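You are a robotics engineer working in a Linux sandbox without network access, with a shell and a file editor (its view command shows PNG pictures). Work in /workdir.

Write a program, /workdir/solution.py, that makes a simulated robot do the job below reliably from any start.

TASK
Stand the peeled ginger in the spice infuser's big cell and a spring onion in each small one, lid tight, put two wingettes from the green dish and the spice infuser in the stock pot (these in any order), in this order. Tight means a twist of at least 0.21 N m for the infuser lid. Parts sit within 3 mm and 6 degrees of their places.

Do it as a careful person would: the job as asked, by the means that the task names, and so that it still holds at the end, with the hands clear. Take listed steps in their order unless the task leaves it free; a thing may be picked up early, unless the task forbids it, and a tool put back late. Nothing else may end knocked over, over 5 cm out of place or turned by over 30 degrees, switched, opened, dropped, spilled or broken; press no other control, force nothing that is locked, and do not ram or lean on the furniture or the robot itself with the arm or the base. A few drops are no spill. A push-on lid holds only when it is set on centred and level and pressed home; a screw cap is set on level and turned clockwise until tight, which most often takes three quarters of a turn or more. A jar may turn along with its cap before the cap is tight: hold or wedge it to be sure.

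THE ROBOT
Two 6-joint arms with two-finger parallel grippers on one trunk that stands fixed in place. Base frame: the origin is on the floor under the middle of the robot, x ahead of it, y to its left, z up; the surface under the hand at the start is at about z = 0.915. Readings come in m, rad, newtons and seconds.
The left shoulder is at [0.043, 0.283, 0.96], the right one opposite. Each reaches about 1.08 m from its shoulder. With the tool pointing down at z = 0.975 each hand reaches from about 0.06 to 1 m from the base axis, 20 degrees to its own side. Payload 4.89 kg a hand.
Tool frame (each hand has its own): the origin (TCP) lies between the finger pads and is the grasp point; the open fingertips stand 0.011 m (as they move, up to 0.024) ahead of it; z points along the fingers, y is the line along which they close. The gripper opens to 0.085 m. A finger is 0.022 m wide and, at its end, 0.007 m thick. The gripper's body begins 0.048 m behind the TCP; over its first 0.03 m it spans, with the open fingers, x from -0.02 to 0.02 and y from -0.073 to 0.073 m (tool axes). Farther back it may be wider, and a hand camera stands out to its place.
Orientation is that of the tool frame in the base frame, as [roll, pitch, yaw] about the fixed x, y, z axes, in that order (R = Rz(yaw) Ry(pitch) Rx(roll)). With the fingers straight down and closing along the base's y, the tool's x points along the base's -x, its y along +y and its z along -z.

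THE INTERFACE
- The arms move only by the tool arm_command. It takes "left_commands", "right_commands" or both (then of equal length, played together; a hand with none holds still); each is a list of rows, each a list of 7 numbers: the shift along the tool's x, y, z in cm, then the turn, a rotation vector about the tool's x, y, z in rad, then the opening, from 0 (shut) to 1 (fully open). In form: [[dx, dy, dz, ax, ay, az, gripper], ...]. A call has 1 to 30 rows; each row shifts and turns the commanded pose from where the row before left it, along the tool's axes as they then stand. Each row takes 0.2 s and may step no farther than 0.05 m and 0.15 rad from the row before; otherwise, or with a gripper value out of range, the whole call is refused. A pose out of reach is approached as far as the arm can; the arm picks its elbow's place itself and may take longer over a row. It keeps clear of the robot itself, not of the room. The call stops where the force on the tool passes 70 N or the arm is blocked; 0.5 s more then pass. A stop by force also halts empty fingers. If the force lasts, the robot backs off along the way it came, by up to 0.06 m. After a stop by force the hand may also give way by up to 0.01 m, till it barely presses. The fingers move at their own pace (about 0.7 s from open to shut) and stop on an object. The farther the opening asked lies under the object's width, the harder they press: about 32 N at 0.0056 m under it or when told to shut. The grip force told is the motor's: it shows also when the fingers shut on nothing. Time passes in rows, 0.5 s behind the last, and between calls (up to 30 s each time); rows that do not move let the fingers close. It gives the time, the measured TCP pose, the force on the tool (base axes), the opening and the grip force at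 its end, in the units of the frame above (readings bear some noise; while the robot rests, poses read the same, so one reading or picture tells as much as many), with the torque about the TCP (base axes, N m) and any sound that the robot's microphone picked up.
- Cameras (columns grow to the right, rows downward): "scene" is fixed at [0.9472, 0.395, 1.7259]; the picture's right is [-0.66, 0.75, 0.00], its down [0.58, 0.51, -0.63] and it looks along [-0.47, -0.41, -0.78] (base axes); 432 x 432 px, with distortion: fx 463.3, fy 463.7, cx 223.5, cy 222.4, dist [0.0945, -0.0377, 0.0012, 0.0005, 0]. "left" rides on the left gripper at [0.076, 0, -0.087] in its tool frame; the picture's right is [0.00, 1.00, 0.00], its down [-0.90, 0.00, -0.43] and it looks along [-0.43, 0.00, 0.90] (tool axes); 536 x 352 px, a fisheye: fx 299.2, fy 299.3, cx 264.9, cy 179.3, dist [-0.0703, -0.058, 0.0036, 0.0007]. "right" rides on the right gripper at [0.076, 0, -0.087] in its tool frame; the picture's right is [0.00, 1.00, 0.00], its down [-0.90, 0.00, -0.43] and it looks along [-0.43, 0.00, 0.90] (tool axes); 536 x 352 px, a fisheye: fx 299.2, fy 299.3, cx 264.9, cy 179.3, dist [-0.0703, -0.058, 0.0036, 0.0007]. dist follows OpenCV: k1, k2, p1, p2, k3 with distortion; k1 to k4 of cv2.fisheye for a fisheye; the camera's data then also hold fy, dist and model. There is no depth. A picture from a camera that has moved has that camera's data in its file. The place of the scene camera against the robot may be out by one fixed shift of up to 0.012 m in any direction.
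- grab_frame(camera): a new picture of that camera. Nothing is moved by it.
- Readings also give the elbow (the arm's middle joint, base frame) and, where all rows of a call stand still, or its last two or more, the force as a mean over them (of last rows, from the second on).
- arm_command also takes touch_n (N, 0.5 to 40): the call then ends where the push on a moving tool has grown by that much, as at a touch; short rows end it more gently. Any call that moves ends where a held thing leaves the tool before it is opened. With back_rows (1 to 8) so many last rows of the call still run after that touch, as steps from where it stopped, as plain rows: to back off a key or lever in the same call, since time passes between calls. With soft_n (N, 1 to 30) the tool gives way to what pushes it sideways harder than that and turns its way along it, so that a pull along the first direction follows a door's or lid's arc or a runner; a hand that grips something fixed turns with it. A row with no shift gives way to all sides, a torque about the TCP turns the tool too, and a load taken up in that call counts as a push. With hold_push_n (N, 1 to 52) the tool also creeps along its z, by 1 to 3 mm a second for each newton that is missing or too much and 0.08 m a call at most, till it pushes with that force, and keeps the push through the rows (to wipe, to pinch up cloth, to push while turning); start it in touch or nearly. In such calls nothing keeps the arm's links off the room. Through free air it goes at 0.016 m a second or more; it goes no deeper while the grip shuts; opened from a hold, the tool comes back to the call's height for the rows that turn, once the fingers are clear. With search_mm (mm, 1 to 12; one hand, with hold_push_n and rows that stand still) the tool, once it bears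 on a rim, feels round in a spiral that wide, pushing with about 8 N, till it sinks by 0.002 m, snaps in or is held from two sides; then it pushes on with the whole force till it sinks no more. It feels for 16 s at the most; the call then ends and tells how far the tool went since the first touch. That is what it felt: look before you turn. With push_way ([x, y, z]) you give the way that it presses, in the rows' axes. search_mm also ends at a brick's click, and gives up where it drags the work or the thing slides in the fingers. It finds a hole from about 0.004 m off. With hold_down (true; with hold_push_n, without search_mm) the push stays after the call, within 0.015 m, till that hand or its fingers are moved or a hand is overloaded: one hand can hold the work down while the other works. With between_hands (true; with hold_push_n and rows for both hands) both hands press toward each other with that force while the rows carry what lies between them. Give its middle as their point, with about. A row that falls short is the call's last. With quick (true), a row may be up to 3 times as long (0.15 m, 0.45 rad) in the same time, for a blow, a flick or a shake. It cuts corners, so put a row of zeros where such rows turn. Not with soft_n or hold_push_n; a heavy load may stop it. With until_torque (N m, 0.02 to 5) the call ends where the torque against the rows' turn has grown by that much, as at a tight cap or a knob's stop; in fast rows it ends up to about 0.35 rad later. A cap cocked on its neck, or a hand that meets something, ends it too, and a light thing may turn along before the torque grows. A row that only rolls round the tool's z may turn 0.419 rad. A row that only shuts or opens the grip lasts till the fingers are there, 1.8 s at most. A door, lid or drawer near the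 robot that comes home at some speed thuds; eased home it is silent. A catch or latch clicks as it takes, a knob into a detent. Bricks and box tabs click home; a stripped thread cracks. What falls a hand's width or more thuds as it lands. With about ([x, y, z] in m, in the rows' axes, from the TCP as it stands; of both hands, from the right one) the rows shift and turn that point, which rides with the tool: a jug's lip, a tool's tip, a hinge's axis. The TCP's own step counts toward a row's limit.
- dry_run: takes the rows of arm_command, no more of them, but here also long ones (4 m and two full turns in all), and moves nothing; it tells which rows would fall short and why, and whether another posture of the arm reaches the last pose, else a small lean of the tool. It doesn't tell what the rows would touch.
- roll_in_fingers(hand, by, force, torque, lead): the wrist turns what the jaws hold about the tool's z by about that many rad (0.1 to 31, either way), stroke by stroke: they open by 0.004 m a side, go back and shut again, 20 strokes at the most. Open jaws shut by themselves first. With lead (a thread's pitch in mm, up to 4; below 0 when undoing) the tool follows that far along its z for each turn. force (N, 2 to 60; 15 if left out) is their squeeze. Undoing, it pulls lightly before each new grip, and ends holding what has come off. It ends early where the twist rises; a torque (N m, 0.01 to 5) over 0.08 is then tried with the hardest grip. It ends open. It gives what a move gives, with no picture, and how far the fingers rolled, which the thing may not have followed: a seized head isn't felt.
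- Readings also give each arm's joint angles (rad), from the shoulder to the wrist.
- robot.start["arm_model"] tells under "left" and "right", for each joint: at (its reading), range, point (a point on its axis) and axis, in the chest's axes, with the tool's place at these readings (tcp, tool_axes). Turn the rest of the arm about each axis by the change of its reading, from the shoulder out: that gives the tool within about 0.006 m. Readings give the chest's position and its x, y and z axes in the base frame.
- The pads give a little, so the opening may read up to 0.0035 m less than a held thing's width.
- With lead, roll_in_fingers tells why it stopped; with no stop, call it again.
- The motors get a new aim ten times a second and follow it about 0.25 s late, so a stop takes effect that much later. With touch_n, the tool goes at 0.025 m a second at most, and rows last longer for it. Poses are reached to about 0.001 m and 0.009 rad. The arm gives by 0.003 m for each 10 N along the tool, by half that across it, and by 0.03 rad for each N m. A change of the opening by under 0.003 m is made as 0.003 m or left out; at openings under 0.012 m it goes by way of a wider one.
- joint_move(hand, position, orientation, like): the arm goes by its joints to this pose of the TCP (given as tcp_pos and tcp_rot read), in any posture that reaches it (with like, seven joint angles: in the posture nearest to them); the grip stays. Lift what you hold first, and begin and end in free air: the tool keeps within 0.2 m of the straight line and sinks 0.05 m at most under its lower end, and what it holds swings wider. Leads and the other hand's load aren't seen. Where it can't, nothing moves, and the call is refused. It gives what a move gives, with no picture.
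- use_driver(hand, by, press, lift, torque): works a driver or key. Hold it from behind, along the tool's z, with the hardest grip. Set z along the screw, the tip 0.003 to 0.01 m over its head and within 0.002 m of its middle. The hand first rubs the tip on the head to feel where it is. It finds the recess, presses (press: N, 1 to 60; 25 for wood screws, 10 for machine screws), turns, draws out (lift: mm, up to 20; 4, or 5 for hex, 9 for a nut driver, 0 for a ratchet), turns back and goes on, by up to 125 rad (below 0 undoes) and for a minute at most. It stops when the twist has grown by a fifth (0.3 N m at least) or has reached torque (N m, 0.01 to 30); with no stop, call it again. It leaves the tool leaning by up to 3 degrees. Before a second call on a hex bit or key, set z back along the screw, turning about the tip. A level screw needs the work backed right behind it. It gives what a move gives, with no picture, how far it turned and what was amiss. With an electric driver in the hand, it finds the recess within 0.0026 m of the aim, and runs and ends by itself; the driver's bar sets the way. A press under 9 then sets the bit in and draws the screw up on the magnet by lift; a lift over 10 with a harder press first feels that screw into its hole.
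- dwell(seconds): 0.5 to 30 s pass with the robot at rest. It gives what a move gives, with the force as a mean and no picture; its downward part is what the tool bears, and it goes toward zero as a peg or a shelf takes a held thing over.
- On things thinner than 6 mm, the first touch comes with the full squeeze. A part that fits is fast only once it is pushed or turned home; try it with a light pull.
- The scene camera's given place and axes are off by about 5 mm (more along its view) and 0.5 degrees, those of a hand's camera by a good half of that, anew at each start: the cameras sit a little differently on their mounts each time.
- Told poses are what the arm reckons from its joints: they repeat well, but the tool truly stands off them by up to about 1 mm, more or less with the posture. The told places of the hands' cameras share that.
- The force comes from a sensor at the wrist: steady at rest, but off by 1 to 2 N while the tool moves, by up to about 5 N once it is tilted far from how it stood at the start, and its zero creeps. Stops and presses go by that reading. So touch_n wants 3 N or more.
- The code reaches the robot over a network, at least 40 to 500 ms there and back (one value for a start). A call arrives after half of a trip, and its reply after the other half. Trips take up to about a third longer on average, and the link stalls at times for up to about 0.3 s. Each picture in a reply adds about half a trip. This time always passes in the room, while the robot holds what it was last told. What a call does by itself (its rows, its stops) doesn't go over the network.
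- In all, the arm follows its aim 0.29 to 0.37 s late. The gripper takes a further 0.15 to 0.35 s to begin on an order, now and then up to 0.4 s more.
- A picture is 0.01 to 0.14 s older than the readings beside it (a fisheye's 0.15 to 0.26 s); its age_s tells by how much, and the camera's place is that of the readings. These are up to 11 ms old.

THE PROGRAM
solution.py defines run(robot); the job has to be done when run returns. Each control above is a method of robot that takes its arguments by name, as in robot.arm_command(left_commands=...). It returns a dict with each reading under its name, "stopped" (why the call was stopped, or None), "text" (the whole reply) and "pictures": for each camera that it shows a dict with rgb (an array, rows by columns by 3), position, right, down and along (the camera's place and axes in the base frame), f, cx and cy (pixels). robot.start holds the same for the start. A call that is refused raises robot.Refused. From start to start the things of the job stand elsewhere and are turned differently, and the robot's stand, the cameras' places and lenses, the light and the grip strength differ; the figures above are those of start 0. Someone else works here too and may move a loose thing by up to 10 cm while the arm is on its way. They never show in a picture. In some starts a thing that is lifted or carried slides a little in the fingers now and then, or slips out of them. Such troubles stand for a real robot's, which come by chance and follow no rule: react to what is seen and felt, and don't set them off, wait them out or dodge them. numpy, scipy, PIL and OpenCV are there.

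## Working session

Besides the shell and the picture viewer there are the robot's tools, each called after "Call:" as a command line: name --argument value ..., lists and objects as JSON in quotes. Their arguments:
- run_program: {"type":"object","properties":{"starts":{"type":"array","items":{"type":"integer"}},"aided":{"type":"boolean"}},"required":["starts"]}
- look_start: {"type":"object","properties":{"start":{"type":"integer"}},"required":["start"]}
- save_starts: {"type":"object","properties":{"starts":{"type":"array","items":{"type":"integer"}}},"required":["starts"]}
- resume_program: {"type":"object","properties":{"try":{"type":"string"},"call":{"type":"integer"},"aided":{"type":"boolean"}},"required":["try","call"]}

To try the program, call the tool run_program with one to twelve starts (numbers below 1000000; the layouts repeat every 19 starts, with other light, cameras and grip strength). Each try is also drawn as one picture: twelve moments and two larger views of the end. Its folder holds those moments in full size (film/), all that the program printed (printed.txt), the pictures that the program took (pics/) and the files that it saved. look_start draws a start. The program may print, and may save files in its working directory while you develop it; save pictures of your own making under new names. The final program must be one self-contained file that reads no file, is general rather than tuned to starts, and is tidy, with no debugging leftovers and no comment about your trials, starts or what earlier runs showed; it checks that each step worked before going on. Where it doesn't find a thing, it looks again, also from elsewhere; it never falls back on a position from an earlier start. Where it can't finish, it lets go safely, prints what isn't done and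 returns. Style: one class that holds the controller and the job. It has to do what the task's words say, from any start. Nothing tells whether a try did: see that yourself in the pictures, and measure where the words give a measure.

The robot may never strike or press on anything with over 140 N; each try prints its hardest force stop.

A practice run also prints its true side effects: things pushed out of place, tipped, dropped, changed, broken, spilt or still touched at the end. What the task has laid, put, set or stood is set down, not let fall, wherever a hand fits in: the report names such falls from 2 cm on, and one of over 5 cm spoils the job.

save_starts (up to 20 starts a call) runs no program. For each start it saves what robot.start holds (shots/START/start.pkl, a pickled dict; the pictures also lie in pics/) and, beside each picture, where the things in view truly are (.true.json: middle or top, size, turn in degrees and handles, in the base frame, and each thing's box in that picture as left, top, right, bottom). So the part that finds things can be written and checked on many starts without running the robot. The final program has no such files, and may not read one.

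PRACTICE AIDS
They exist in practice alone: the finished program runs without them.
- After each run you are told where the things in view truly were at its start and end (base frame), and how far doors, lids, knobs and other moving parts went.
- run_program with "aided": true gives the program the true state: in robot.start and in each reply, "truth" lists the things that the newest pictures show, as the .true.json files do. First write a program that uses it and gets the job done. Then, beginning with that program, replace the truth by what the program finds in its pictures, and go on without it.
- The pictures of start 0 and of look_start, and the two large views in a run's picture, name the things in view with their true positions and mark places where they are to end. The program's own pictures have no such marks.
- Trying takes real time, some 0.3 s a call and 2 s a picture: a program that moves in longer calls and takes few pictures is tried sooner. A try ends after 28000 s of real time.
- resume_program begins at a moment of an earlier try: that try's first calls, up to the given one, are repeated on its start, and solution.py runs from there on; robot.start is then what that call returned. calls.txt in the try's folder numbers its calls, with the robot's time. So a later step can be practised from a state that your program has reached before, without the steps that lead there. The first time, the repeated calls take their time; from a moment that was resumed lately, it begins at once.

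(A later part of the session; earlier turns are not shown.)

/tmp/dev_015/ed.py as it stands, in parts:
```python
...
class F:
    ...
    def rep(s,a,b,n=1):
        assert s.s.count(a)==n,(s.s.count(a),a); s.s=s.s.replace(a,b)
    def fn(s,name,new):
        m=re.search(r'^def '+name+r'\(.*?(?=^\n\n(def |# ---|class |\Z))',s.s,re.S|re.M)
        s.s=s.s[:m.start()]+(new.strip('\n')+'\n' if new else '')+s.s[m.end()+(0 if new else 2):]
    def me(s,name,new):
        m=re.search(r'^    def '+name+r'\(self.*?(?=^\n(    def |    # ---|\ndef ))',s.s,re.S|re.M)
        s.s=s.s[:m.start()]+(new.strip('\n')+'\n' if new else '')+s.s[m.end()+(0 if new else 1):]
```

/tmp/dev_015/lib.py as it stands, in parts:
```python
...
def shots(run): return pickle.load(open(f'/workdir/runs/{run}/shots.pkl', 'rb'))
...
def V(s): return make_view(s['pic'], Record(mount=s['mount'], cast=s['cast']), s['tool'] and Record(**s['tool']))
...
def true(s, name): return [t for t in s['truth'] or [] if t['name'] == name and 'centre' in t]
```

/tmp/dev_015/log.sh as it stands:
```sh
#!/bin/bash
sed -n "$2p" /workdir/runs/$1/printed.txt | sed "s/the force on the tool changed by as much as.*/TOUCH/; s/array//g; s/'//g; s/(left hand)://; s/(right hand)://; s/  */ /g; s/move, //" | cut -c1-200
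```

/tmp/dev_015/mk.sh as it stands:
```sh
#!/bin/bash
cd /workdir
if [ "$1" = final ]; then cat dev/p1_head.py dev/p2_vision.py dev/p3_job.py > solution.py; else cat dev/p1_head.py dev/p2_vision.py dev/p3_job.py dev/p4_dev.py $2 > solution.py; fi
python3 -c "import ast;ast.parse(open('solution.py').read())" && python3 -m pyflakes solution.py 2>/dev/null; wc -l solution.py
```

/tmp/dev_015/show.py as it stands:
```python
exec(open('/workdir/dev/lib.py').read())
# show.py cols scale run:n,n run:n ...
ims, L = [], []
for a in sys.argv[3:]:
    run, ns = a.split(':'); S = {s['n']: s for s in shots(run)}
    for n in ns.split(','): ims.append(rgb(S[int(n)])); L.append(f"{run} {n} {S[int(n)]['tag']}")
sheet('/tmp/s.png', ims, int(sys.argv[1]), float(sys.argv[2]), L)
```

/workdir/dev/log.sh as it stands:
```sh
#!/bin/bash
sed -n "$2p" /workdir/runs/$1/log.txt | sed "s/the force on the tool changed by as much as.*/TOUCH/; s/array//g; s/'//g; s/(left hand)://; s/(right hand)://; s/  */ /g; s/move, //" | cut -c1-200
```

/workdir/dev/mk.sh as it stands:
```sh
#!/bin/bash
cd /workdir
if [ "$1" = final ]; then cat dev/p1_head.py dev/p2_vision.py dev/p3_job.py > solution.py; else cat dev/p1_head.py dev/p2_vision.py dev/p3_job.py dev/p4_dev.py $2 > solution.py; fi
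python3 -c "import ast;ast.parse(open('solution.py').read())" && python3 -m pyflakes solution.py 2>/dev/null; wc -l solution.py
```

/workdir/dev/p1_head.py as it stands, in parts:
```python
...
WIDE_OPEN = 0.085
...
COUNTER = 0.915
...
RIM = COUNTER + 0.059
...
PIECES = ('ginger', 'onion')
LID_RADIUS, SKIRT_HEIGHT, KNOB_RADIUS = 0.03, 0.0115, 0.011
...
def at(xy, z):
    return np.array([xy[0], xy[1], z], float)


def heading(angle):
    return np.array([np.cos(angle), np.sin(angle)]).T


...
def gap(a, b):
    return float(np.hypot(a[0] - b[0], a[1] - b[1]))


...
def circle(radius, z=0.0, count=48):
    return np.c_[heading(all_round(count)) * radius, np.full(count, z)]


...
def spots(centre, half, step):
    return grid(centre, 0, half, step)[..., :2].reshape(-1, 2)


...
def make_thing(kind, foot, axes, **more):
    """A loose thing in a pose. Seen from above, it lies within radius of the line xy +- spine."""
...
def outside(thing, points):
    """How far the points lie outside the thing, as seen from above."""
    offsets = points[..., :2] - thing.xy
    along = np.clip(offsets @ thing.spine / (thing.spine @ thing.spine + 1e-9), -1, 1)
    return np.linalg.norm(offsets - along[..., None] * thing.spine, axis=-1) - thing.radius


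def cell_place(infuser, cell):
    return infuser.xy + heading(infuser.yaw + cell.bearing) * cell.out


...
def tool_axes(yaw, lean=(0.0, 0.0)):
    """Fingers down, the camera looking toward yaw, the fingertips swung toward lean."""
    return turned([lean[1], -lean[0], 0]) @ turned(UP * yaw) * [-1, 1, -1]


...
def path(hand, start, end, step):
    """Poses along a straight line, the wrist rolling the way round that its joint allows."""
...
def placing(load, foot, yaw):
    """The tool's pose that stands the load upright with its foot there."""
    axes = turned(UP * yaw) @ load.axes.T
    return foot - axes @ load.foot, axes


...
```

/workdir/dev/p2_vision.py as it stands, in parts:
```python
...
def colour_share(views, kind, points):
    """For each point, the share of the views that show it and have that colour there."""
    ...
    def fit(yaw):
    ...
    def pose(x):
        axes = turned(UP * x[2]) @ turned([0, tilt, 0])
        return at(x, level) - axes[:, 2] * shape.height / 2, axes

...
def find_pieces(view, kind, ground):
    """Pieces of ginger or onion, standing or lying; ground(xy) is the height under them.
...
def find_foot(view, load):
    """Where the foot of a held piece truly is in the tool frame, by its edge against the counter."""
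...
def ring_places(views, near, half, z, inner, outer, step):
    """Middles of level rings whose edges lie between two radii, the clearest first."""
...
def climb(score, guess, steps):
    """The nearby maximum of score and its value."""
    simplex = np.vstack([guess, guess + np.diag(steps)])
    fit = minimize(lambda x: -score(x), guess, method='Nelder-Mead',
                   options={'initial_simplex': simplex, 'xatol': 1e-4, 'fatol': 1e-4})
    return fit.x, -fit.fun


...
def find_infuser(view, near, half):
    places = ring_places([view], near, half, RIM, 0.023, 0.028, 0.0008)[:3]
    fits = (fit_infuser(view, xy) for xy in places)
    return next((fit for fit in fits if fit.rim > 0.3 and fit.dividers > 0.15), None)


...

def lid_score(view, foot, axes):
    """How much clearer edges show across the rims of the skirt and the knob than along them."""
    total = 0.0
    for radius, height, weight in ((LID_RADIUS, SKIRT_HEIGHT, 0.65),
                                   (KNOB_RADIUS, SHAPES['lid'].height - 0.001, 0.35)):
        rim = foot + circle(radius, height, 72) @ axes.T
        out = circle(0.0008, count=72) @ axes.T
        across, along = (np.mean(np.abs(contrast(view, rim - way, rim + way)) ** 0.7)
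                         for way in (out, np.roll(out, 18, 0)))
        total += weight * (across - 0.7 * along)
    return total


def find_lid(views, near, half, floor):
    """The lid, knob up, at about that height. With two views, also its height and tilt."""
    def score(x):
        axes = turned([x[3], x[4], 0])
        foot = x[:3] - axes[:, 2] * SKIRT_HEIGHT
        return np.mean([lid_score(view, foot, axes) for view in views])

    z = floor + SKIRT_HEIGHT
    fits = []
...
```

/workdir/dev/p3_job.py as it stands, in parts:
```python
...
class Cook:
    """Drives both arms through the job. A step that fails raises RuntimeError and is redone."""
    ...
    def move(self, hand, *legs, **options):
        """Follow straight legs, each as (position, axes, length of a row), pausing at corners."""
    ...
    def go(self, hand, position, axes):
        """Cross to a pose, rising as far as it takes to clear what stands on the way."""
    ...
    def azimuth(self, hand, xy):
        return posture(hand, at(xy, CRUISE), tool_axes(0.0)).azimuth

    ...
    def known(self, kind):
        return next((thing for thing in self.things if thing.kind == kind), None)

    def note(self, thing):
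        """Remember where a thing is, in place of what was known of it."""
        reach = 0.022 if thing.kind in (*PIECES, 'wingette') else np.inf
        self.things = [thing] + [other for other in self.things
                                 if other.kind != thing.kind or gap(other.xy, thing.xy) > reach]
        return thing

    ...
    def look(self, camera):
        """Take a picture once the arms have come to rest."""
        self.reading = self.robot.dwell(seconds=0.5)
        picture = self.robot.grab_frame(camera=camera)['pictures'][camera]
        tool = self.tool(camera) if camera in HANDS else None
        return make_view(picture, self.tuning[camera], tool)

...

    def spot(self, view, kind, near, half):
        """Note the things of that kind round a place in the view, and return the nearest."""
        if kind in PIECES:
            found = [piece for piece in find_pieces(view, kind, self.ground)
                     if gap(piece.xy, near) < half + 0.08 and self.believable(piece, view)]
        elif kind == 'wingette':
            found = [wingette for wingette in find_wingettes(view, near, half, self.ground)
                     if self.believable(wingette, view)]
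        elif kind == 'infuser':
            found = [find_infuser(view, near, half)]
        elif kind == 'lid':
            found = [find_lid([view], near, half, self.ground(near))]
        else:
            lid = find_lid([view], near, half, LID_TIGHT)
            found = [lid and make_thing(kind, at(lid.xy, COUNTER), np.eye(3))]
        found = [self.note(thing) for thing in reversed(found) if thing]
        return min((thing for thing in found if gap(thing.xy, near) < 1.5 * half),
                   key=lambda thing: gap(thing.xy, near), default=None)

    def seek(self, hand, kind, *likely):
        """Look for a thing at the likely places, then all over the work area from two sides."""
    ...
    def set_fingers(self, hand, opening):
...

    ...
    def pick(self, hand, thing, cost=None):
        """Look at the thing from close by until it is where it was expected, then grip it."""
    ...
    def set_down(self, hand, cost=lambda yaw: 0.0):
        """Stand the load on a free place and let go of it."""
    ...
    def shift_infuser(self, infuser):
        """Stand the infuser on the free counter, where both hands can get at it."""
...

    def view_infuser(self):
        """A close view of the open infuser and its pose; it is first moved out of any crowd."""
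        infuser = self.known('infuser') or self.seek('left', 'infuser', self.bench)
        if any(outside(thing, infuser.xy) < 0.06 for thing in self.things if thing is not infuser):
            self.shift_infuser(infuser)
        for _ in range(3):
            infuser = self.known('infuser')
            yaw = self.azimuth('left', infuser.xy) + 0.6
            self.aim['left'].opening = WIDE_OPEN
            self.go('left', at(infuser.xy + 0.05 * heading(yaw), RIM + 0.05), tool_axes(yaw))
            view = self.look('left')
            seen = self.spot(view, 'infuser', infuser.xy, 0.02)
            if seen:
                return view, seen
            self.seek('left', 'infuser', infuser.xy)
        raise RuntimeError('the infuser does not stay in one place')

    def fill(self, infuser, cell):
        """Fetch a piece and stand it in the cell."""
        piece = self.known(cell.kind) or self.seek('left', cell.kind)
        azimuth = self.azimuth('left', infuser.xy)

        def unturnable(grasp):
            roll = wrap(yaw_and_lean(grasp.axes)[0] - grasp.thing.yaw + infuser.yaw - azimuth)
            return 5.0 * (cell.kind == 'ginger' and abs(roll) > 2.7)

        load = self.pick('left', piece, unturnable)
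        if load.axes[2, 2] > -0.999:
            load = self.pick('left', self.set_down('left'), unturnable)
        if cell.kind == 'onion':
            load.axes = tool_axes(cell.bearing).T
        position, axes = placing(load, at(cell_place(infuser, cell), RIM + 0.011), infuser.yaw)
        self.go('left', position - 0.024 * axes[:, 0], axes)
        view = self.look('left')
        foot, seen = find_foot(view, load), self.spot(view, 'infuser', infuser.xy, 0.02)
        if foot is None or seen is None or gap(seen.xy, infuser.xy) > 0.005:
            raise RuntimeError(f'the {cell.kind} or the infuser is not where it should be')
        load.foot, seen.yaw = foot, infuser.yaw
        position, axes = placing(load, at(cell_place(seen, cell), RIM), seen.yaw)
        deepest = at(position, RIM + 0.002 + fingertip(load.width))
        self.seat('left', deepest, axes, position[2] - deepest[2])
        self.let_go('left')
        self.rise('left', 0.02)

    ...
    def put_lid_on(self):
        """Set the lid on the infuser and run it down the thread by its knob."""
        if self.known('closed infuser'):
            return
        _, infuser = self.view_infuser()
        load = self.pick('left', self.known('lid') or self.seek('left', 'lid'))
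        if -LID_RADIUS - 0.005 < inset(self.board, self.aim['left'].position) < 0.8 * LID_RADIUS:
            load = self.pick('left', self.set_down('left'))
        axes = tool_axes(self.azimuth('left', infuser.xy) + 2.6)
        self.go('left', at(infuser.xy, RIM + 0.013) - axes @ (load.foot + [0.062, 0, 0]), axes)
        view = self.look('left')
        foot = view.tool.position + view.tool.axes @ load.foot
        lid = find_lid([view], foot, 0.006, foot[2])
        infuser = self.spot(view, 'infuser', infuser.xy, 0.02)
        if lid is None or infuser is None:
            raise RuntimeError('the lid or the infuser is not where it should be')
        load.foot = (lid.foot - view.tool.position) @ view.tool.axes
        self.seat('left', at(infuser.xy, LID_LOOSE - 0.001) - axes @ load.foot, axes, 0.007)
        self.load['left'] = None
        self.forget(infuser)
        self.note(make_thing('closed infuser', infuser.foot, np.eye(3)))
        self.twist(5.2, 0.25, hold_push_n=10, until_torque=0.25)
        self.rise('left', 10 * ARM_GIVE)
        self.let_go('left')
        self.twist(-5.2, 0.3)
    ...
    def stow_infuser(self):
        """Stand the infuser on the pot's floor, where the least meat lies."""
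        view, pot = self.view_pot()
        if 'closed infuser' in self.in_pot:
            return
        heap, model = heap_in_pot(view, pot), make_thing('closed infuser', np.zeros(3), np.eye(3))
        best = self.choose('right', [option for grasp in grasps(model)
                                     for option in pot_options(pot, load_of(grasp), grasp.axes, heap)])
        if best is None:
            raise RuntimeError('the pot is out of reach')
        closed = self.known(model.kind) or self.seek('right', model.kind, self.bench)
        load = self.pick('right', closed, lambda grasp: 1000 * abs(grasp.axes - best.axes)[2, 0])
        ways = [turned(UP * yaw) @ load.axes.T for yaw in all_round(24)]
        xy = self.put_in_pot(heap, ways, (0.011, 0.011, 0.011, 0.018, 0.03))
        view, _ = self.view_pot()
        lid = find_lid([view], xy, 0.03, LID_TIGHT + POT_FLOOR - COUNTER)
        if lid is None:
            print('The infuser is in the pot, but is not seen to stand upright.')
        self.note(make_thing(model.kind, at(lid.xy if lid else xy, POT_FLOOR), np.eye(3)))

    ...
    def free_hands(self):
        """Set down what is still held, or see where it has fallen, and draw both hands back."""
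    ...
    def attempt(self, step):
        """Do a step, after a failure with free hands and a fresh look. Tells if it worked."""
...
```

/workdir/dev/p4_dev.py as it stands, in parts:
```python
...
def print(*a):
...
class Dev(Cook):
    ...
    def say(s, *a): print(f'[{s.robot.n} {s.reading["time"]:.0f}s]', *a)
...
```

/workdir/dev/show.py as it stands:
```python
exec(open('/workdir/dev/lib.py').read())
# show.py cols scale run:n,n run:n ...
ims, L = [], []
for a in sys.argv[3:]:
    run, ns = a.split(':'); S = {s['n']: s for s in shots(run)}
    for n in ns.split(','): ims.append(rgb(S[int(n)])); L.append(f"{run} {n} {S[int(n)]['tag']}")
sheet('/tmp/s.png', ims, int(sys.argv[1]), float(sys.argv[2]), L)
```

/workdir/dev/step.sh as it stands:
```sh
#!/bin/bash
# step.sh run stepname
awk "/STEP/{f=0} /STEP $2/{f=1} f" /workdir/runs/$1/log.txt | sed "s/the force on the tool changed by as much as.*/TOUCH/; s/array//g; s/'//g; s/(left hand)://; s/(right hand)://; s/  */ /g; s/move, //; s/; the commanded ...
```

```bash
cd /workdir && python3 dev/show.py 2 1.0 021_start114:64,68,71,74 && bash dev/step.sh 021_start125 stow_infuser | head -40;  bash dev/step.sh 021_start125 stow_wingettes | grep -v "set_fingers" | head -60
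```

```text
[175 377s] STEP stow_infuser
[178 380s] choose stow_infuser right [ .8809 -.1118 1.0116] -2.617993877991495 [.1732 .1 ] cost 14.84 gap .0285 .0s
[178 380s] choose plan_grasp right [ .5693 -.0032 1.0066] -2.0943951023931957 [.1  .1732] cost 1.24 gap .1301 .0s
[181 388s] spot closed infuser [.5707 .001 ] yaw 0 {} err [-.3 -. ] true z .945 yaw -32.0 tilt 0
[181 388s] choose plan_grasp right [ .5684 -.0031 1.0066] -2.0943951023931957 [.1  .1732] cost 1.2 gap .1311 .0s
[182 393s] right [lower] 21 {touch_n: 4} off [-.1 .2 -.1] z 1.0065 F [-.1 .6 .5] w .046 .1 
[183 395s] right [set_fingers] 1 {} off [-.1 .1 -. ] z 1.0066 F [.1 .1 .7] w .0216 35.8 
[183 395s] choose put_in_pot right [ .8826 -.1135 1.0116] -2.0943951023931957 [.1  .1732] cost 14.76 gap .0277 .0s
[188 410s] right [lower_into_pot] 31 {touch_n: 6} off [-.3 .6 .1] z 1.0717 F [-.2 1.0 -.8] w .0216 35.9 
[190 419s] right [lower] 36 {touch_n: 4} off [-.9 -.1 5.4] z 1.012 F [-.3 1.0 .4] w .0216 36.5 row 6 TOUCH
[191 420s] right [set_fingers] 1 {} off [-.8 -.1 . ] z 1.012 F [-.4 .7 .2] w .0332 .1 
[195 428s] STEP stow_wingettes
[196 429s] right [go] 1 {} off [-.5 .4 .1] z 1.2074 F [-.2 1.4 -.1] w .0852 .2 
[202 440s] spot wingette [.946 .319] yaw -82 {score: .7145} err [-1. 2.] true z .931 yaw -84.0 tilt 0
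[202 440s] choose plan_grasp left [.9439 .321  .9473] -1.4311699866353502 [ .0931 -.0879] cost 1.05 gap .007 .0s
[206 450s] spot wingette [.947 .318] yaw -82 {score: .7374} err [. 1.] true z .931 yaw -84.0 tilt 0
[206 450s] choose plan_grasp left [.9449 .32  .9473] -1.4311699866353502 [ .0931 -.0879] cost .77 gap .0081 .0s
[207 455s] left [lower] 19 {touch_n: 4} off [-.4 .4 -.5] z .9468 F [.0 .4 .3] w .05 .1 
[208 457s] choose set_down left [.7463 .2329 .95 ] -2.356194490192345 [-.0141 -.1273] cost 3.17 gap .088 .0s
[210 464s] left [lower] 13 {touch_n: 3} off [.2 .2 5.9] z .9499 F [-1.4 .5 .6] w .032 9.5 row 12 TOUCH
[213 472s] choose plan_grasp right [.7397 .2237 .9497] .7853981633974483 [.2828 .2828] cost 2.52 gap .0649 .0s
[216 479s] spot wingette [.745 .235] yaw 42 {score: .5069} err [. 5.] true z .934 yaw -138.0 tilt 0
[216 479s] choose plan_grasp right [.7384 .229  .9497] .7330382858376185 [.2973 .2677] cost 2.41 gap .071 .0s
[217 484s] right [lower] 20 {touch_n: 4} off [-.7 -. -.9] z .9488 F [-.3 1.0 -.1] w .0504 .1 
[218 485s] choose put_in_pot right [ .8661 -.1662 .9613] -2.443460952792062 [ .18 -.18] cost 13.83 gap .0039 .0s
[223 506s] right [lower_into_pot] 27 {touch_n: 6} off [-.7 . -1.9] z 1.0194 F [-.3 .7 -.6] w .0316 8.2 
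[224 511s] right [lower] 34 {touch_n: 4} off [-. .8 26.2] z .9825 F [-.6 .2 1.5] w .0316 8.2 row 24 TOUCH
[230 525s] choose plan_grasp left [.885 .317 .946] 1.5009831567151235 [. .] cost .19 gap .0391 .0s
[233 531s] spot wingette [.884 .318] yaw 86 {score: .6102} err [1. 3.] true z .931 yaw -92.0 tilt 0
[233 531s] choose plan_grasp left [.884 .318 .946] 1.5009831567151235 [. .] cost .0 gap .0404 .0s
[234 536s] left [lower] 20 {touch_n: 4} off [-.4 -.5 1.5] z .9475 F [.1 .6 2.7] w .0508 .8 
[235 537s] choose set_down left [.746  .23  .9518] .7853981633974483 [. .] cost 3.14 gap .1244 .0s
[237 543s] left [lower] 15 {touch_n: 3} off [-.2 . 6.1] z .9519 F [-.7 .4 .8] w .0316 8.1 row 14 TOUCH
[240 550s] choose plan_grasp right [.7397 .2237 .9497] .7853981633974483 [.2828 .2828] cost 2.52 gap .0645 .0s
[243 557s] spot wingette [.744 .23 ] yaw 42 {score: .5014} err [. 2.] true z .934 yaw -137.0 tilt 0
[243 557s] choose plan_grasp right [.7374 .224  .9497] .7330382858376185 [.2973 .2677] cost 2.41 gap .0697 .0s
[244 562s] right [lower] 20 {touch_n: 4} off [-.5 .6 .7] z .9504 F [-.2 .7 .4] w .05 .1 
[245 563s] choose put_in_pot right [ .936  -.1433 .9597] -1.0471975511965985 [.36 .18] cost 14.22 gap .0053 .1s
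[250 582s] right [lower_into_pot] 27 {touch_n: 6} off [-.5 .9 1.1] z 1.0208 F [-.5 1.0 .0] w .0312 7.6 
[251 588s] right [lower] 36 {touch_n: 4} off [-.4 .1 25.4] z .9801 F [.6 .9 1.5] w .0316 8.4 row 26 TOUCH
```

View /tmp/s.png

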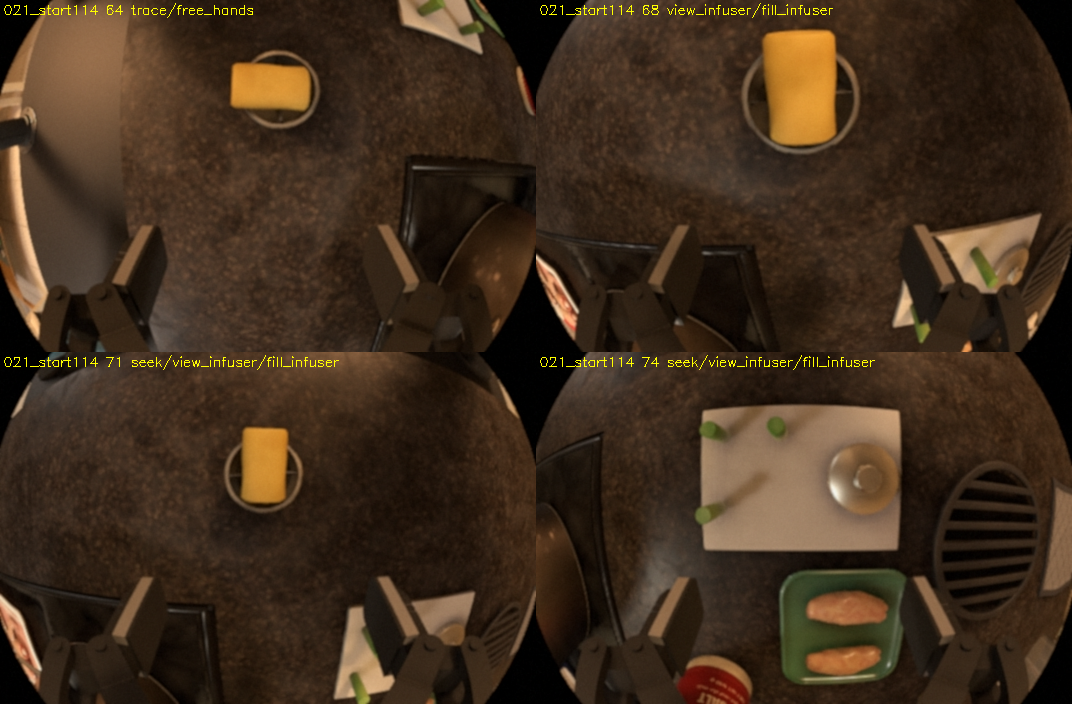

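```bash
cd /workdir && cat dev/ed.py dev/res.py && python3 - <<'E'
exec(open('dev/ed.py').read())
with F(3) as f:
    f.rep('''    def spot(self, view, kind, near, half):
''', '''    def on_infuser(self, view, kind):
        """The things of that kind that the view shows lying across the open infuser."""
        infuser = self.known('infuser')
        if infuser is None or kind not in (*PIECES, 'lid'):
            return []
        if kind == 'lid':
            found = [find_lid(view, infuser.xy, infuser.radius, RIM)]
        else:
            found = [piece for piece in find_pieces(view, kind, lambda xy: RIM) if piece.tilt > 1]
        return [thing for thing in found if thing and outside(infuser, thing.xy) < 0]

    def spot(self, view, kind, near, half):
''')
    f.rep("""        found = [self.note(thing) for thing in reversed(found) if thing]
""", """        found = [self.note(thing) for thing in found[::-1] + self.on_infuser(view, kind) if thing]
""")
    f.rep("find_lid([view],", "find_lid(view,", 4)
    f.me('view_infuser', '''    def clear_infuser(self):
        """Take off what has fallen on the infuser, and move it away from what lies close by."""
        infuser = self.known('infuser') or self.seek('left', 'infuser', self.bench)
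        for thing in [thing for thing in self.things if thing is not infuser]:
            if outside(infuser, thing.xy) < 0:
                self.pick('left', thing)
                self.set_down('left')
        if any(outside(thing, infuser.xy) < 0.06 for thing in self.things if thing is not infuser):
            self.shift_infuser(infuser)

    def view_infuser(self):
        """A close view of the open infuser, and its pose."""
        self.clear_infuser()
        for _ in range(3):
            infuser = self.known('infuser')
            yaw = self.azimuth('left', infuser.xy) + 0.6
            self.aim['left'].opening = WIDE_OPEN
            self.go('left', at(infuser.xy + 0.05 * heading(yaw), RIM + 0.05), tool_axes(yaw))
            view = self.look('left')
            seen = self.spot(view, 'infuser', infuser.xy, 0.02)
            if seen:
                return view, seen
            self.seek('left', 'infuser', infuser.xy)
        raise RuntimeError('the infuser does not stay in one place')

    def hold_beside(self, infuser, axes):
        """Hold the load beside the infuser. Returns a view of both, and the infuser as seen."""
        foot = self.load['left'].foot
        self.go('left', at(infuser.xy, RIM + 0.012) - axes @ (foot + [0.061, 0, 0]), axes)
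        view = self.look('left')
        seen = self.spot(view, 'infuser', infuser.xy, 0.02)
        if seen is None or gap(seen.xy, infuser.xy) > 0.005:
            raise RuntimeError('the infuser is not where it was')
        return view, seen
''')
    f.rep("""        position, axes = placing(load, at(cell_place(infuser, cell), RIM + 0.011), infuser.yaw)
        self.go('left', position - 0.024 * axes[:, 0], axes)
        view = self.look('left')
        foot, seen = find_foot(view, load), self.spot(view, 'infuser', infuser.xy, 0.02)
        if foot is None or seen is None or gap(seen.xy, infuser.xy) > 0.005:
            raise RuntimeError(f'the {cell.kind} or the infuser is not where it should be')
""", """        view, seen = self.hold_beside(infuser, infuser.axes @ load.axes.T)
        foot = find_foot(view, load)
        if foot is None:
            raise RuntimeError(f'the {cell.kind} does not sit right in the fingers')
""")
    f.rep("""        self.go('left', at(infuser.xy, RIM + 0.013) - axes @ (load.foot + [0.062, 0, 0]), axes)
        view = self.look('left')
""", """        view, infuser = self.hold_beside(infuser, axes)
""")
    f.rep("""        infuser = self.spot(view, 'infuser', infuser.xy, 0.02)
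        if lid is None or infuser is None:
            raise RuntimeError('the lid or the infuser is not where it should be')
""", """        if lid is None:
            raise RuntimeError('the lid does not sit right in the fingers')
""")
with F(2) as f:
    f.fn('find_lid', '''def find_lid(view, near, half, floor):
    """The lid, knob up, with its lower edge at about that height."""
    def score(xy):
        return lid_score(view, at(xy, floor))

    z = floor + SKIRT_HEIGHT
    fits = [climb(score, max(spots(xy, 0.003, 0.001), key=score), [0.001] * 2)
            for xy in ring_places([view], near, half, z, 0.028, 0.032, 0.0008)[:3]
            if colour_share([view], 'steel', at(xy, z) + circle(0.021)).mean() > 0.3]
    xy, value = max(fits, key=lambda fit: fit[1], default=(None, 0))
    return make_thing('lid', at(xy, floor), np.eye(3), score=value) if value > 0.27 else None
''')
    f.rep("def lid_score(view, foot, axes):", "def lid_score(view, foot):")
    f.rep("""        rim = foot + circle(radius, height, 72) @ axes.T
        out = circle(0.0008, count=72) @ axes.T
""", """        rim, out = foot + circle(radius, height, 72), circle(0.0008, count=72)
""")
E
grep -n "find_lid" dev/*.py | head -20; bash dev/mk.sh dev
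cat > dev/t_on.py <<'E'
exec(open('/workdir/dev/lib.py').read())
n=0
for d in sorted(sum([glob.glob('runs/%s*'%a) for a in sys.argv[1:]],[])):
    for s in shots(os.path.basename(d)):
        I=true(s,'spice infuser')
        if not I or s['cam']!='left' or 'tighten' in s['tag'] or 'stow' in s['tag'] or ('114' in d and s['n']>120): continue
        c=Cook.__new__(Cook); c.things=[make_thing('infuser',at(I[0]['centre'],COUNTER),np.eye(3))]
        v=V(s); n+=1
        for k in ('ginger','onion','lid'):
            for t in c.on_infuser(v,k): print(d,s['n'],s['tag'],k,t.xy,round(t.yaw,2),getattr(t,'misfit',0),getattr(t,'score',0))
print(n)
E
time python3 dev/t_on.py 021 | head -40
```

```text
import re
class F:
    def __init__(s,n): s.p='/workdir/dev/'+{1:'p1_head.py',2:'p2_vision.py',3:'p3_job.py',4:'p4_dev.py'}[n]; s.s=open(s.p).read()
    def __enter__(s): return s
    def __exit__(s,t,*a):
        if t is None: open(s.p,'w').write(s.s)
    def rep(s,a,b,n=1):
        assert s.s.count(a)==n,(s.s.count(a),a); s.s=s.s.replace(a,b)
    def fn(s,name,new):
        m=re.search(r'^def '+name+r'\(.*?(?=^\n\n(def |# ---|class |\Z))',s.s,re.S|re.M)
        s.s=s.s[:m.start()]+(new.strip('\n')+'\n' if new else '')+s.s[m.end()+(0 if new else 2):]
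    def me(s,name,new):
        m=re.search(r'^    def '+name+r'\(self.*?(?=^\n(    def |    # ---|\ndef ))',s.s,re.S|re.M)
        s.s=s.s[:m.start()]+(new.strip('\n')+'\n' if new else '')+s.s[m.end()+(0 if new else 1):]
# res.py run call < code   : dev build that restores the last saved state before that call and runs the code
import sys,pickle,os,textwrap
st=pickle.load(open(f'/workdir/runs/{sys.argv[1]}/states.pkl','rb')); n=max(k for k in st if k<=int(sys.argv[2]))
open('/tmp/x_res.py','w').write(f'''

def exp(d):
    vars(d).update(pickle.loads({st[n]!r}))
    if {n!=int(sys.argv[2])}: d.aim = {{hand: d.tool(hand) for hand in HANDS}}
{textwrap.indent(sys.stdin.read(),'    ')}
EXPS['all'] = exp
''')
print('state',n,list(st)); os.system('bash /workdir/dev/mk.sh dev /tmp/x_res.py')
dev/a.py:22:        t=time.time(); f=find_lid([mv(L[i],M) for i in a],(0.55,0.15),0.1,BOARD); print(f.foot,f.tilt,f.score,time.time()-t)
dev/p2_vision.py:418:def find_lid(view, near, half, floor):
dev/p3_job.py:174:            found = [find_lid(view, infuser.xy, infuser.radius, RIM)]
dev/p3_job.py:190:            found = [find_lid(view, near, half, self.ground(near))]
dev/p3_job.py:192:            lid = find_lid(view, near, half, LID_TIGHT)
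dev/p3_job.py:520:        lid = find_lid(view, foot, 0.006, foot[2])
dev/p3_job.py:653:        lid = find_lid(view, xy, 0.03, LID_TIGHT + POT_FLOOR - COUNTER)
dev/stub.py:7:find_pot=find_lid=lambda *a: None
dev/t_lid.py:18:        l=find_lid([v],c[:2],0.008,z); w=find_lid([v],c[:2]+[0.03,0.05],0.13,z)
1579 solution.py
runs/021_start114 26 calibrate/calibrate/check_cameras lid [0.4074 0.1225] 0.0 0 0.29559868574142456
runs/021_start114 35 calibrate/calibrate/check_cameras lid [0.4151 0.1173] 0.0 0 0.3377068340778351
runs/021_start114 64 trace/free_hands ginger [0.3618 0.0003] -0.07 0 0
runs/021_start114 68 view_infuser/fill_infuser ginger [0.3609 0.0005] -0.02 0 0
runs/021_start114 71 seek/view_infuser/fill_infuser ginger [0.3618 0.0002] -0.06 0 0
runs/021_start114 77 seek/view_infuser/fill_infuser ginger [0.3618 0.0002] -0.06 0 0
runs/021_start114 83 seek/view_infuser/fill_infuser ginger [ 0.3618 -0.0003] -0.14 0.0007593962643958777 0
runs/021_start114 83 seek/view_infuser/fill_infuser lid [ 0.3732 -0.0084] 0.0 0 0.28353631496429443
runs/021_start114 92 seek/view_infuser/fill_infuser ginger [0.3618 0.0002] -0.03 0 0
runs/021_start114 99 seek/view_infuser/fill_infuser ginger [0.3616 0.0003] -0.04 0 0
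runs/021_start114 116 view_infuser/fill_infuser ginger [0.361  0.0004] -0.03 0 0
runs/021_start114 119 seek/view_infuser/fill_infuser ginger [ 0.3616 -0.0002] -0.06 0 0
runs/021_start117 44 pick/shift_infuser/bring_infuser lid [0.674  0.0997] 0.0 0 0.2835354506969452
runs/021_start117 53 view_infuser/fill_infuser lid [ 0.3582 -0.0026] 0.0 0 0.3251277804374695
runs/021_start121 26 calibrate/calibrate/check_cameras lid [0.515  0.0958] 0.0 0 0.31897976994514465
runs/021_start121 54 view_infuser/fill_infuser lid [ 0.4729 -0.0048] 0.0 0 0.28265461325645447
runs/021_start122 26 calibrate/calibrate/check_cameras lid [0.4912 0.055 ] 0.0 0 0.3487885892391205
runs/021_start122 35 calibrate/calibrate/check_cameras lid [0.4855 0.0524] 0.0 0 0.32799914479255676
runs/021_start122 44 pick/shift_infuser/bring_infuser lid [0.4956 0.0673] 0.0 0 0.33178555965423584
runs/021_start122 53 view_infuser/fill_infuser lid [ 0.4765 -0.0043] 0.0 0 0.3337274491786957
runs/021_start123 6 view_board/survey lid [0.6246 0.0698] 0.0 0 0.34141862392425537
runs/021_start123 26 calibrate/calibrate/check_cameras lid [0.6108 0.0759] 0.0 0 0.3440227508544922
runs/021_start123 44 pick/shift_infuser/bring_infuser lid [0.6288 0.0684] 0.0 0 0.30808132886886597
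runs/021_start123 53 view_infuser/fill_infuser lid [0.5654 0.008 ] 0.0 0 0.32073432207107544
runs/021_start124 6 view_board/survey lid [0.5991 0.0299] 0.0 0 0.34958750009536743
runs/021_start124 41 seek/bring_infuser lid [0.5956 0.0287] 0.0 0 0.2779591381549835
runs/021_start124 44 pick/shift_infuser/bring_infuser lid [0.6131 0.033 ] 0.0 0 0.27364957332611084
runs/021_start124 61 fill/fill_infuser lid [ 0.4188 -0.0013] 0.0 0 0.2945924401283264
runs/021_start124 67 view_infuser/fill_infuser lid [ 0.4205 -0.0058] 0.0 0 0.3133036196231842
runs/021_start124 81 view_infuser/fill_infuser lid [ 0.4203 -0.0064] 0.0 0 0.3297733664512634
runs/021_start125 41 seek/bring_infuser lid [0.6933 0.1086] 0.0 0 0.28136205673217773
runs/021_start125 44 pick/shift_infuser/bring_infuser lid [0.6974 0.1168] 0.0 0 0.2806287109851837
runs/021_start125 53 view_infuser/fill_infuser lid [ 0.5685 -0.008 ] 0.0 0 0.3286265730857849
runs/021_start125 61 fill/fill_infuser lid [0.5741 0.0023] 0.0 0 0.30319148302078247
runs/021_start125 90 fill/fill_infuser lid [ 0.5729 -0.0041] 0.0 0 0.350442111492157
runs/021_start126 26 calibrate/calibrate/check_cameras lid [0.6191 0.0539] 0.0 0 0.31078821420669556
runs/021_start126 32 calibrate/calibrate/check_cameras lid [0.6315 0.0527] 0.0 0 0.3401430547237396
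runs/021_start126 44 pick/shift_infuser/bring_infuser lid [0.6416 0.0415] 0.0 0 0.3034830689430237
runs/021_start126 53 view_infuser/fill_infuser lid [ 0.5644 -0.0079] 0.0 0 0.2952192425727844
runs/021_start127 6 view_board/survey lid [ 0.8304 -0.0454] 0.0 0 0.3946862518787384
real	3m28.489s
user	3m4.758s
sys	0m28.106s
```

```bash
cd /workdir && grep -h "spot lid (" runs/01[6-9]*/log.txt runs/021*/log.txt | sed "s/.*'score': \([0-9.]*\).*/\1/" | sort -n | awk '{a[NR]=$1} END{for(i=1;i<=NR;i+=int(NR/25)+1) printf "%s ", a[i]; print "", NR}'
cat > dev/t_on.py <<'E'
exec(open('/workdir/dev/lib.py').read())
n=0;R=[]
for d in sorted(sum([glob.glob('runs/%s*'%a) for a in sys.argv[1:]],[])):
    for s in shots(os.path.basename(d)):
        I=true(s,'spice infuser')
        if not I or s['cam']!='left' or 'stow' in s['tag'] or ('114' in d and s['n']>120): continue
        v=V(s); n+=1
        t=find_lid(v,I[0]['centre'],0.027,RIM)
        if t:
            st=colour_share([v],'steel',at(t.xy,RIM+0.0115)+np.vstack([circle(r) for r in (0.015,0.021,0.027)])).mean()
            R.append(('tighten' in s['tag'],t.score,st,find_infuser(v,I[0]['centre'],0.01) is not None))
R=np.array(R,float)
for k in (0,1):
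    r=R[R[:,0]==k]; print(k,len(r),np.percentile(r[:,1],[0,10,50,90,100]),np.percentile(r[:,2],[0,10,50,90,100]),r[:,3].mean())
print(R[(R[:,0]==0)&(R[:,3]==0)])
E
time python3 dev/t_on.py 021 018 | head -40
```

```text
0.3015 0.3483 0.363 0.3744 0.39 0.4027 0.4109 0.42 0.4261 0.4287 0.4323 0.437 0.4445 0.4493 0.4641 0.4743 0.4811 0.514 0.6066 0.6304 0.6442 0.6497  88
0 145 [0.2704 0.2826 0.3199 0.3414 0.3947] [0.2195 0.2892 0.4674 0.5893 0.7519] 0.993103448275862
1 38 [0.449  0.4669 0.506  0.5366 0.5742] [0.9862 1.     1.     1.     1.    ] 0.0
[[0.     0.2835 0.4444 0.    ]]
real	1m54.891s
user	1m36.291s
sys	0m18.389s
```

```bash
cd /workdir && python3 - <<'E'
exec(open('dev/ed.py').read())
with F(2) as f:
    f.fn('find_lid', '''def find_lid(view, near, half, floor, steel=0.3):
    """The lid, knob up, at about that height; at least that share of it has to look like steel."""
    def score(xy):
        return lid_score(view, at(xy, floor))

    z = floor + SKIRT_HEIGHT
    face = np.vstack([circle(radius) for radius in (0.015, 0.021, 0.026)])
    fits = [climb(score, max(spots(xy, 0.003, 0.001), key=score), [0.001] * 2)
            for xy in ring_places([view], near, half, z, 0.028, 0.032, 0.0008)[:3]
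            if colour_share([view], 'steel', at(xy, z) + face).mean() > steel]
    xy, value = max(fits, key=lambda fit: fit[1], default=(None, 0))
    return make_thing('lid', at(xy, floor), np.eye(3), score=value) if value > 0.27 else None
''')
with F(3) as f:
    f.rep("infuser.radius, RIM)]", "infuser.radius, RIM, steel=0.88)]")
E
grep -n "STEP\|seat foot" runs/021_start117/log.txt | head; python3 dev/res.py 021_start114 59 <<'E'
d.load['left']=Record(kind='ginger',width=0.016)
d.things=[t for t in d.things if t.kind!='ginger']
d.free_hands()
d.attempt(d.fill_infuser)
E
```

```text
1:[0 0s] STEP survey
2:[10 19s] STEP check_cameras
5:[35 63s] STEP bring_infuser
20:[50 101s] STEP fill_infuser
30:[61 126s]   seat foot [-0.25  0.   58.  ]
43:[75 160s]   seat foot [ 2.25  0.   58.  ]
54:[89 191s]   seat foot [ 1.25  0.   57.8 ]
65:[103 221s]   seat foot [ 0.5  0.  57.6]
70:[109 235s] STEP put_lid_on
80:[120 256s]   seat foot [-0.9336 -0.0734 39.0015]
1591 solution.py
state 50 [0, 10, 35, 50, 610]
```

Call:
resume_program --try "021_start114" --call 59 --aided true

```text
start 114: the program ran to its end; ended at 326 s after 95 calls; force stops 0; side effects: none; picture: runs/022_start114/film.png
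truly, at the start (base frame, m): spice infuser middle [0.407, 0.123, 0.945], turned -98.0 degrees; peeled ginger piece middle [0.6, 0.155, 0.947], turned 0.0 degrees; spring onion piece middle [0.522, 0.157, 0.947], turned -90.0 degrees; spring onion piece middle [0.522, 0.107, 0.947], turned -90.0 degrees; spring onion piece middle [0.586, 0.103, 0.947], turned -90.0 degrees; infuser lid middle [0.56, 0.228, 0.937], turned -90.0 degrees; wingette middle [0.742, 0.218, 0.931], turned -86.0 degrees; wingette middle [0.678, 0.218, 0.931], turned -94.0 degrees; small white board middle [0.56, 0.175, 0.919], turned -90.0 degrees; trivet middle [0.62, 0.39, 0.924], turned -90.0 degrees; green dish middle [0.71, 0.218, 0.921], turned -90.0 degrees; salt canister lid middle [0.789, 0.077, 1.06], turned -28.0 degrees; red salt canister middle [0.789, 0.077, 0.989], turned -28.0 degrees; ginger root middle [0.82, 0.37, 0.929], turned -70.0 degrees
truly, at the end (base frame, m): spice infuser middle [0.367, -0.005, 0.945], turned 1.0 degrees; peeled ginger piece middle [0.356, -0.005, 0.943], turned 0.0 degrees; spring onion piece middle [0.384, -0.005, 0.943], turned -96.0 degrees; spring onion piece middle [0.375, 0.012, 0.943], turned -30.0 degrees; spring onion piece middle [0.375, -0.02, 0.943], turned -154.0 degrees; infuser lid middle [0.56, 0.228, 0.937], turned -90.0 degrees; wingette middle [0.742, 0.218, 0.931], turned -86.0 degrees; wingette middle [0.678, 0.218, 0.931], turned -94.0 degrees; small white board middle [0.56, 0.175, 0.919], turned -90.0 degrees; stock pot middle [0.68, -0.217, 1.003], turned -90.0 degrees; chicken wing middle [0.578, -0.582, 0.937]; chicken wing middle [0.636, -0.478, 0.938]; foam meat tray middle [0.623, -0.531, 0.938], turned -97.0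 degrees; soaked meat pad middle [0.622, -0.533, 0.922], its own corners [[0.566, -0.391, 0.921], [0.529, -0.647, 0.921], [0.669, -0.67, 0.928], [0.708, -0.418, 0.925]], 100% lying open; salt canister lid middle [0.789, 0.077, 1.06], turned -28.0 degrees; red salt canister middle [0.789, 0.077, 0.989], turned -28.0 degrees
truly, parts that move: top pantry drawers pan drawer slides from 0 (shut) to 475 (open) mm: 0 at the start, 0 to 0 on the way, 0 at the end; top left drawers drawer slides from 0 (shut) to 475 (open) mm: 0 at the start, 0 to 0 on the way, 0 at the end; left front knob turns from 180 (shut) to 0 (open) degrees: 180 at the start, 180 to 180 on the way, 180 at the end
Trouble: stopped in row 11 (left hand): the held thing left the tool; the commanded pose is now the measured one.
```

```bash
cd /workdir && bash dev/log.sh 022_start114 1,200 | grep -v "set_fingers\|choose plan" | cut -c1-170 | head -70
```

```text
 GINGER 1 [-7. 0. 35. 12. 80. 0.] [0.368, 0.0, 0.945]
[2 118s] left [rise] 1 {} off [-0.2 0.1 0. ] z 1.05 F [0.4, -0.4, 0.4] Mz 0.0 w 0.0283 0.0 
[5 122s] spot ginger (([0.3617, 0.0004]), yaw, -4, tilt, 1.57, {misfit: 0.0009}, err [0.7 0.4] true z 0.98 yaw 15.0 tilt 80)
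[6 126s] STEP fill_infuser
[9 134s] spot ginger (([0.3599, 0.0006]), yaw, -2, tilt, 1.57, {}, err [-1.1 0.6] true z 0.98 yaw 15.0 tilt 80)
[10 139s] left [lower] 20 {touch_n: 4} off [0.9 0.4 0.9] z 1.0012 F [-0.9, -1.3, -0.9] Mz 0.1 w 0.054 0.1 
 GINGER 11 [-6. 1. 35. 10. 80. 0.] [0.368, 0.0, 0.945]
[11 141s] choose set_down left (([0.3815, 0.1336, 0.9655]), (-2.356194490192345, ([-0.5554, -0.5554])), cost, 1.42, gap, 0.0351) 0.0s
[13 149s] left [lower] 14 {touch_n: 3} off [0.3 0.2 8. ] z 0.9675 F [-0.8, 0.8, -0.3] Mz 0.09 w 0.0293 11.6 row 12 TOUCH
[18 159s] spot infuser (([ 0.3677, -0.0044]), yaw, 1, tilt, 0.0, {rim: 0.9548, dividers: 0.7115}, err [0.7 0.6] true z 0.945 yaw 1.0 tilt 0)
 cells [None, None, None, None]
[21 163s] spot ginger (([0.3716, 0.1236]), yaw, 48, tilt, 0.0, {misfit: 0.0004}, err [-0.4 0.6] true z 0.939 yaw 48.0 tilt 0)
[22 169s] left [lower] 22 {touch_n: 4} off [ 0.2 -0.1 -0.3] z 0.9727 F [0.4, -0.7, -0.1] Mz 0.01 w 0.0403 0.0 
[26 176s] spot infuser (([ 0.3676, -0.0048]), yaw, 1, tilt, 0.0, {rim: 0.9618, dividers: 0.7536}, err [0.6 0.2] true z 0.945 yaw 1.0 tilt 0)
[26 176s] seat foot [-0.75 0. 57.7 ]
 GINGER 27 [-11. 0. 43. -1. 2. 0.] [0.367, -0.005, 0.945]
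 GINGER 28 [-11. 0. 21. -1. 2. 0.] [0.367, -0.005, 0.945]
[28 185s] left [seat] 36 {touch_n: 3} off [ 0.4 -0.6 -0.6] z 0.9994 F [0.3, -0.7, -0.4] Mz 0.02 w 0.0161 10.2 
 GINGER 29 [-11. 0. -2. -1. 0. 0.] [0.367, -0.005, 0.945]
[33 192s] spot infuser (([ 0.3675, -0.0046]), yaw, 1, tilt, 0.0, {rim: 0.9786, dividers: 0.8289}, err [0.5 0.4] true z 0.945 yaw 1.0 tilt 0)
 cells [(0.6, -2, 0.71), None, None, None]
[36 197s] spot onion (([0.5232, 0.1051]), yaw, -16, tilt, 0.0, {misfit: 0.0006}, err [ 1.2 -1.9] true z 0.947 yaw -90.0 tilt 0)
[37 205s] left [lower] 22 {touch_n: 4} off [ 0.1 -0.4 0. ] z 0.981 F [0.4, -0.7, 0.4] Mz 0.01 w 0.0372 0.0 
[39 209s] left [go] 15 {} off [69.4 90.7 -0.2] z 1.0438 F [0.1, -0.8, -0.7] Mz 0.0 w 0.0101 0.0 row 11 the held thing left the tool; the commanded 
Trouble: stopped in row 11 the held thing left the tool; the commanded pose is now the measured one.
[41 211s] left [rise] 1 {} off [-0.3 -0.5 -0.1] z 1.0499 F [0.2, -0.2, -0.8] Mz 0.0 w 0.0259 0.0 
[44 214s] spot onion (([0.4994, 0.0758]), yaw, 79, tilt, 0.0, {misfit: 0.0005}, err [ 1.4 -0.2] true z 0.939 yaw -94.0 tilt 0)
[48 224s] spot infuser (([ 0.3676, -0.0046]), yaw, 1, tilt, 0.0, {rim: 0.9836, dividers: 0.8558}, err [0.6 0.4] true z 0.945 yaw 1.0 tilt 0)
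 cells [(0.7, 1, 0.73), None, None, None]
[51 229s] spot onion (([0.589 , 0.1026]), yaw, 3, tilt, 0.0, {misfit: 0.001}, err [ 3. -0.4] true z 0.947 yaw -90.0 tilt 0)
[52 235s] left [lower] 21 {touch_n: 4} off [ 0.2 -0.5 -0.3] z 0.9807 F [0.2, -0.7, 0.2] Mz 0.01 w 0.0367 0.1 
[56 242s] spot infuser (([ 0.3675, -0.0047]), yaw, 1, tilt, 0.0, {rim: 0.9906, dividers: 0.8017}, err [0.5 0.3] true z 0.945 yaw 1.0 tilt 0)
[56 242s] seat foot [ 2.75 0. 57.7 ]
[58 252s] left [seat] 32 {touch_n: 3} off [ 0.2 -0.6 -0.6] z 0.9994 F [0.2, -0.2, 0.4] Mz 0.01 w 0.0132 7.3 
[63 258s] spot infuser (([ 0.3677, -0.0047]), yaw, 1, tilt, 0.0, {rim: 0.9842, dividers: 0.8937}, err [0.7 0.3] true z 0.945 yaw 1.0 tilt 0)
 cells [(0.5, -1, 0.74), (0.5, 8, 0.55), None, None]
[66 263s] spot onion (([0.5245, 0.1568]), yaw, -40, tilt, 0.0, {misfit: 0.0008}, err [ 2.5 -0.2] true z 0.947 yaw -90.0 tilt 0)
[67 269s] left [lower] 21 {touch_n: 4} off [ 0.8 -0.7 -0.2] z 0.9808 F [-0.3, -0.7, 0.6] Mz 0.02 w 0.0365 0.0 
[71 276s] spot infuser (([ 0.3674, -0.0045]), yaw, 1, tilt, 0.0, {rim: 0.9918, dividers: 0.8273}, err [0.4 0.5] true z 0.945 yaw 1.0 tilt 0)
[71 276s] seat foot [ 3. 0. 57.8]
[73 285s] left [seat] 32 {touch_n: 3} off [ 0.1 -0.6 -0.6] z 0.9994 F [-0.1, -0.1, 0.6] Mz 0.01 w 0.0132 7.8 
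[78 290s] spot infuser (([ 0.3676, -0.0048]), yaw, 1, tilt, 0.0, {rim: 0.9844, dividers: 0.8682}, err [0.6 0.2] true z 0.945 yaw 1.0 tilt 0)
 cells [(0.6, 1, 0.73), (0.4, -7, 0.54), (0.2, -2, 0.53), None]
[81 295s] spot onion (([0.4996, 0.0759]), yaw, 42, tilt, 0.0, {misfit: 0.0004}, err [ 1.6 -0.1] true z 0.939 yaw -94.0 tilt 0)
[82 300s] left [lower] 21 {touch_n: 4} off [ 0.4 -0.2 -0.5] z 0.9725 F [-0.2, -0.9, -0.1] Mz 0.01 w 0.0365 0.1 
[86 307s] spot infuser (([ 0.3674, -0.0048]), yaw, 1, tilt, 0.0, {rim: 0.9893, dividers: 0.8715}, err [0.4 0.2] true z 0.945 yaw 1.0 tilt 0)
[86 307s] seat foot [ 2. 0. 57.5]
[88 316s] left [seat] 32 {touch_n: 3} off [ 0.3 -0.9 -0.5] z 0.9995 F [0.1, -0.9, 1.4] Mz 0.02 w 0.0127 7.6 
[93 322s] spot infuser (([ 0.3678, -0.0045]), yaw, 1, tilt, 0.0, {rim: 0.9775, dividers: 0.8551}, err [0.8 0.5] true z 0.945 yaw 1.0 tilt 0)
 cells [(0.6, 1, 0.72), (0.6, 8, 0.55), (0.4, 13, 0.52), (1.6, 2, 0.56)]
```

```bash
cd /workdir && python3 dev/res.py 021_start117 109 <<'E'
seat=d.seat; drops=[(0.009,0.004),(0.001,0.001),(-0.02,0.012)]
def bad(hand,position,axes,depth):
    if not drops: return seat(hand,position,axes,depth)
    d.move(hand,(at(position[:2]+drops.pop(0),d.aim[hand].position[2]),axes,0.01))
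    d.set_fingers(hand,0.04); d.say('EXP drop')
    raise RuntimeError('dropped')
d.seat=bad
d.attempt(d.put_lid_on)
d.attempt(d.tighten)
E
```

```text
1596 solution.py
state 109 [0, 10, 35, 50, 109, 130, 151, 171, 229]
```

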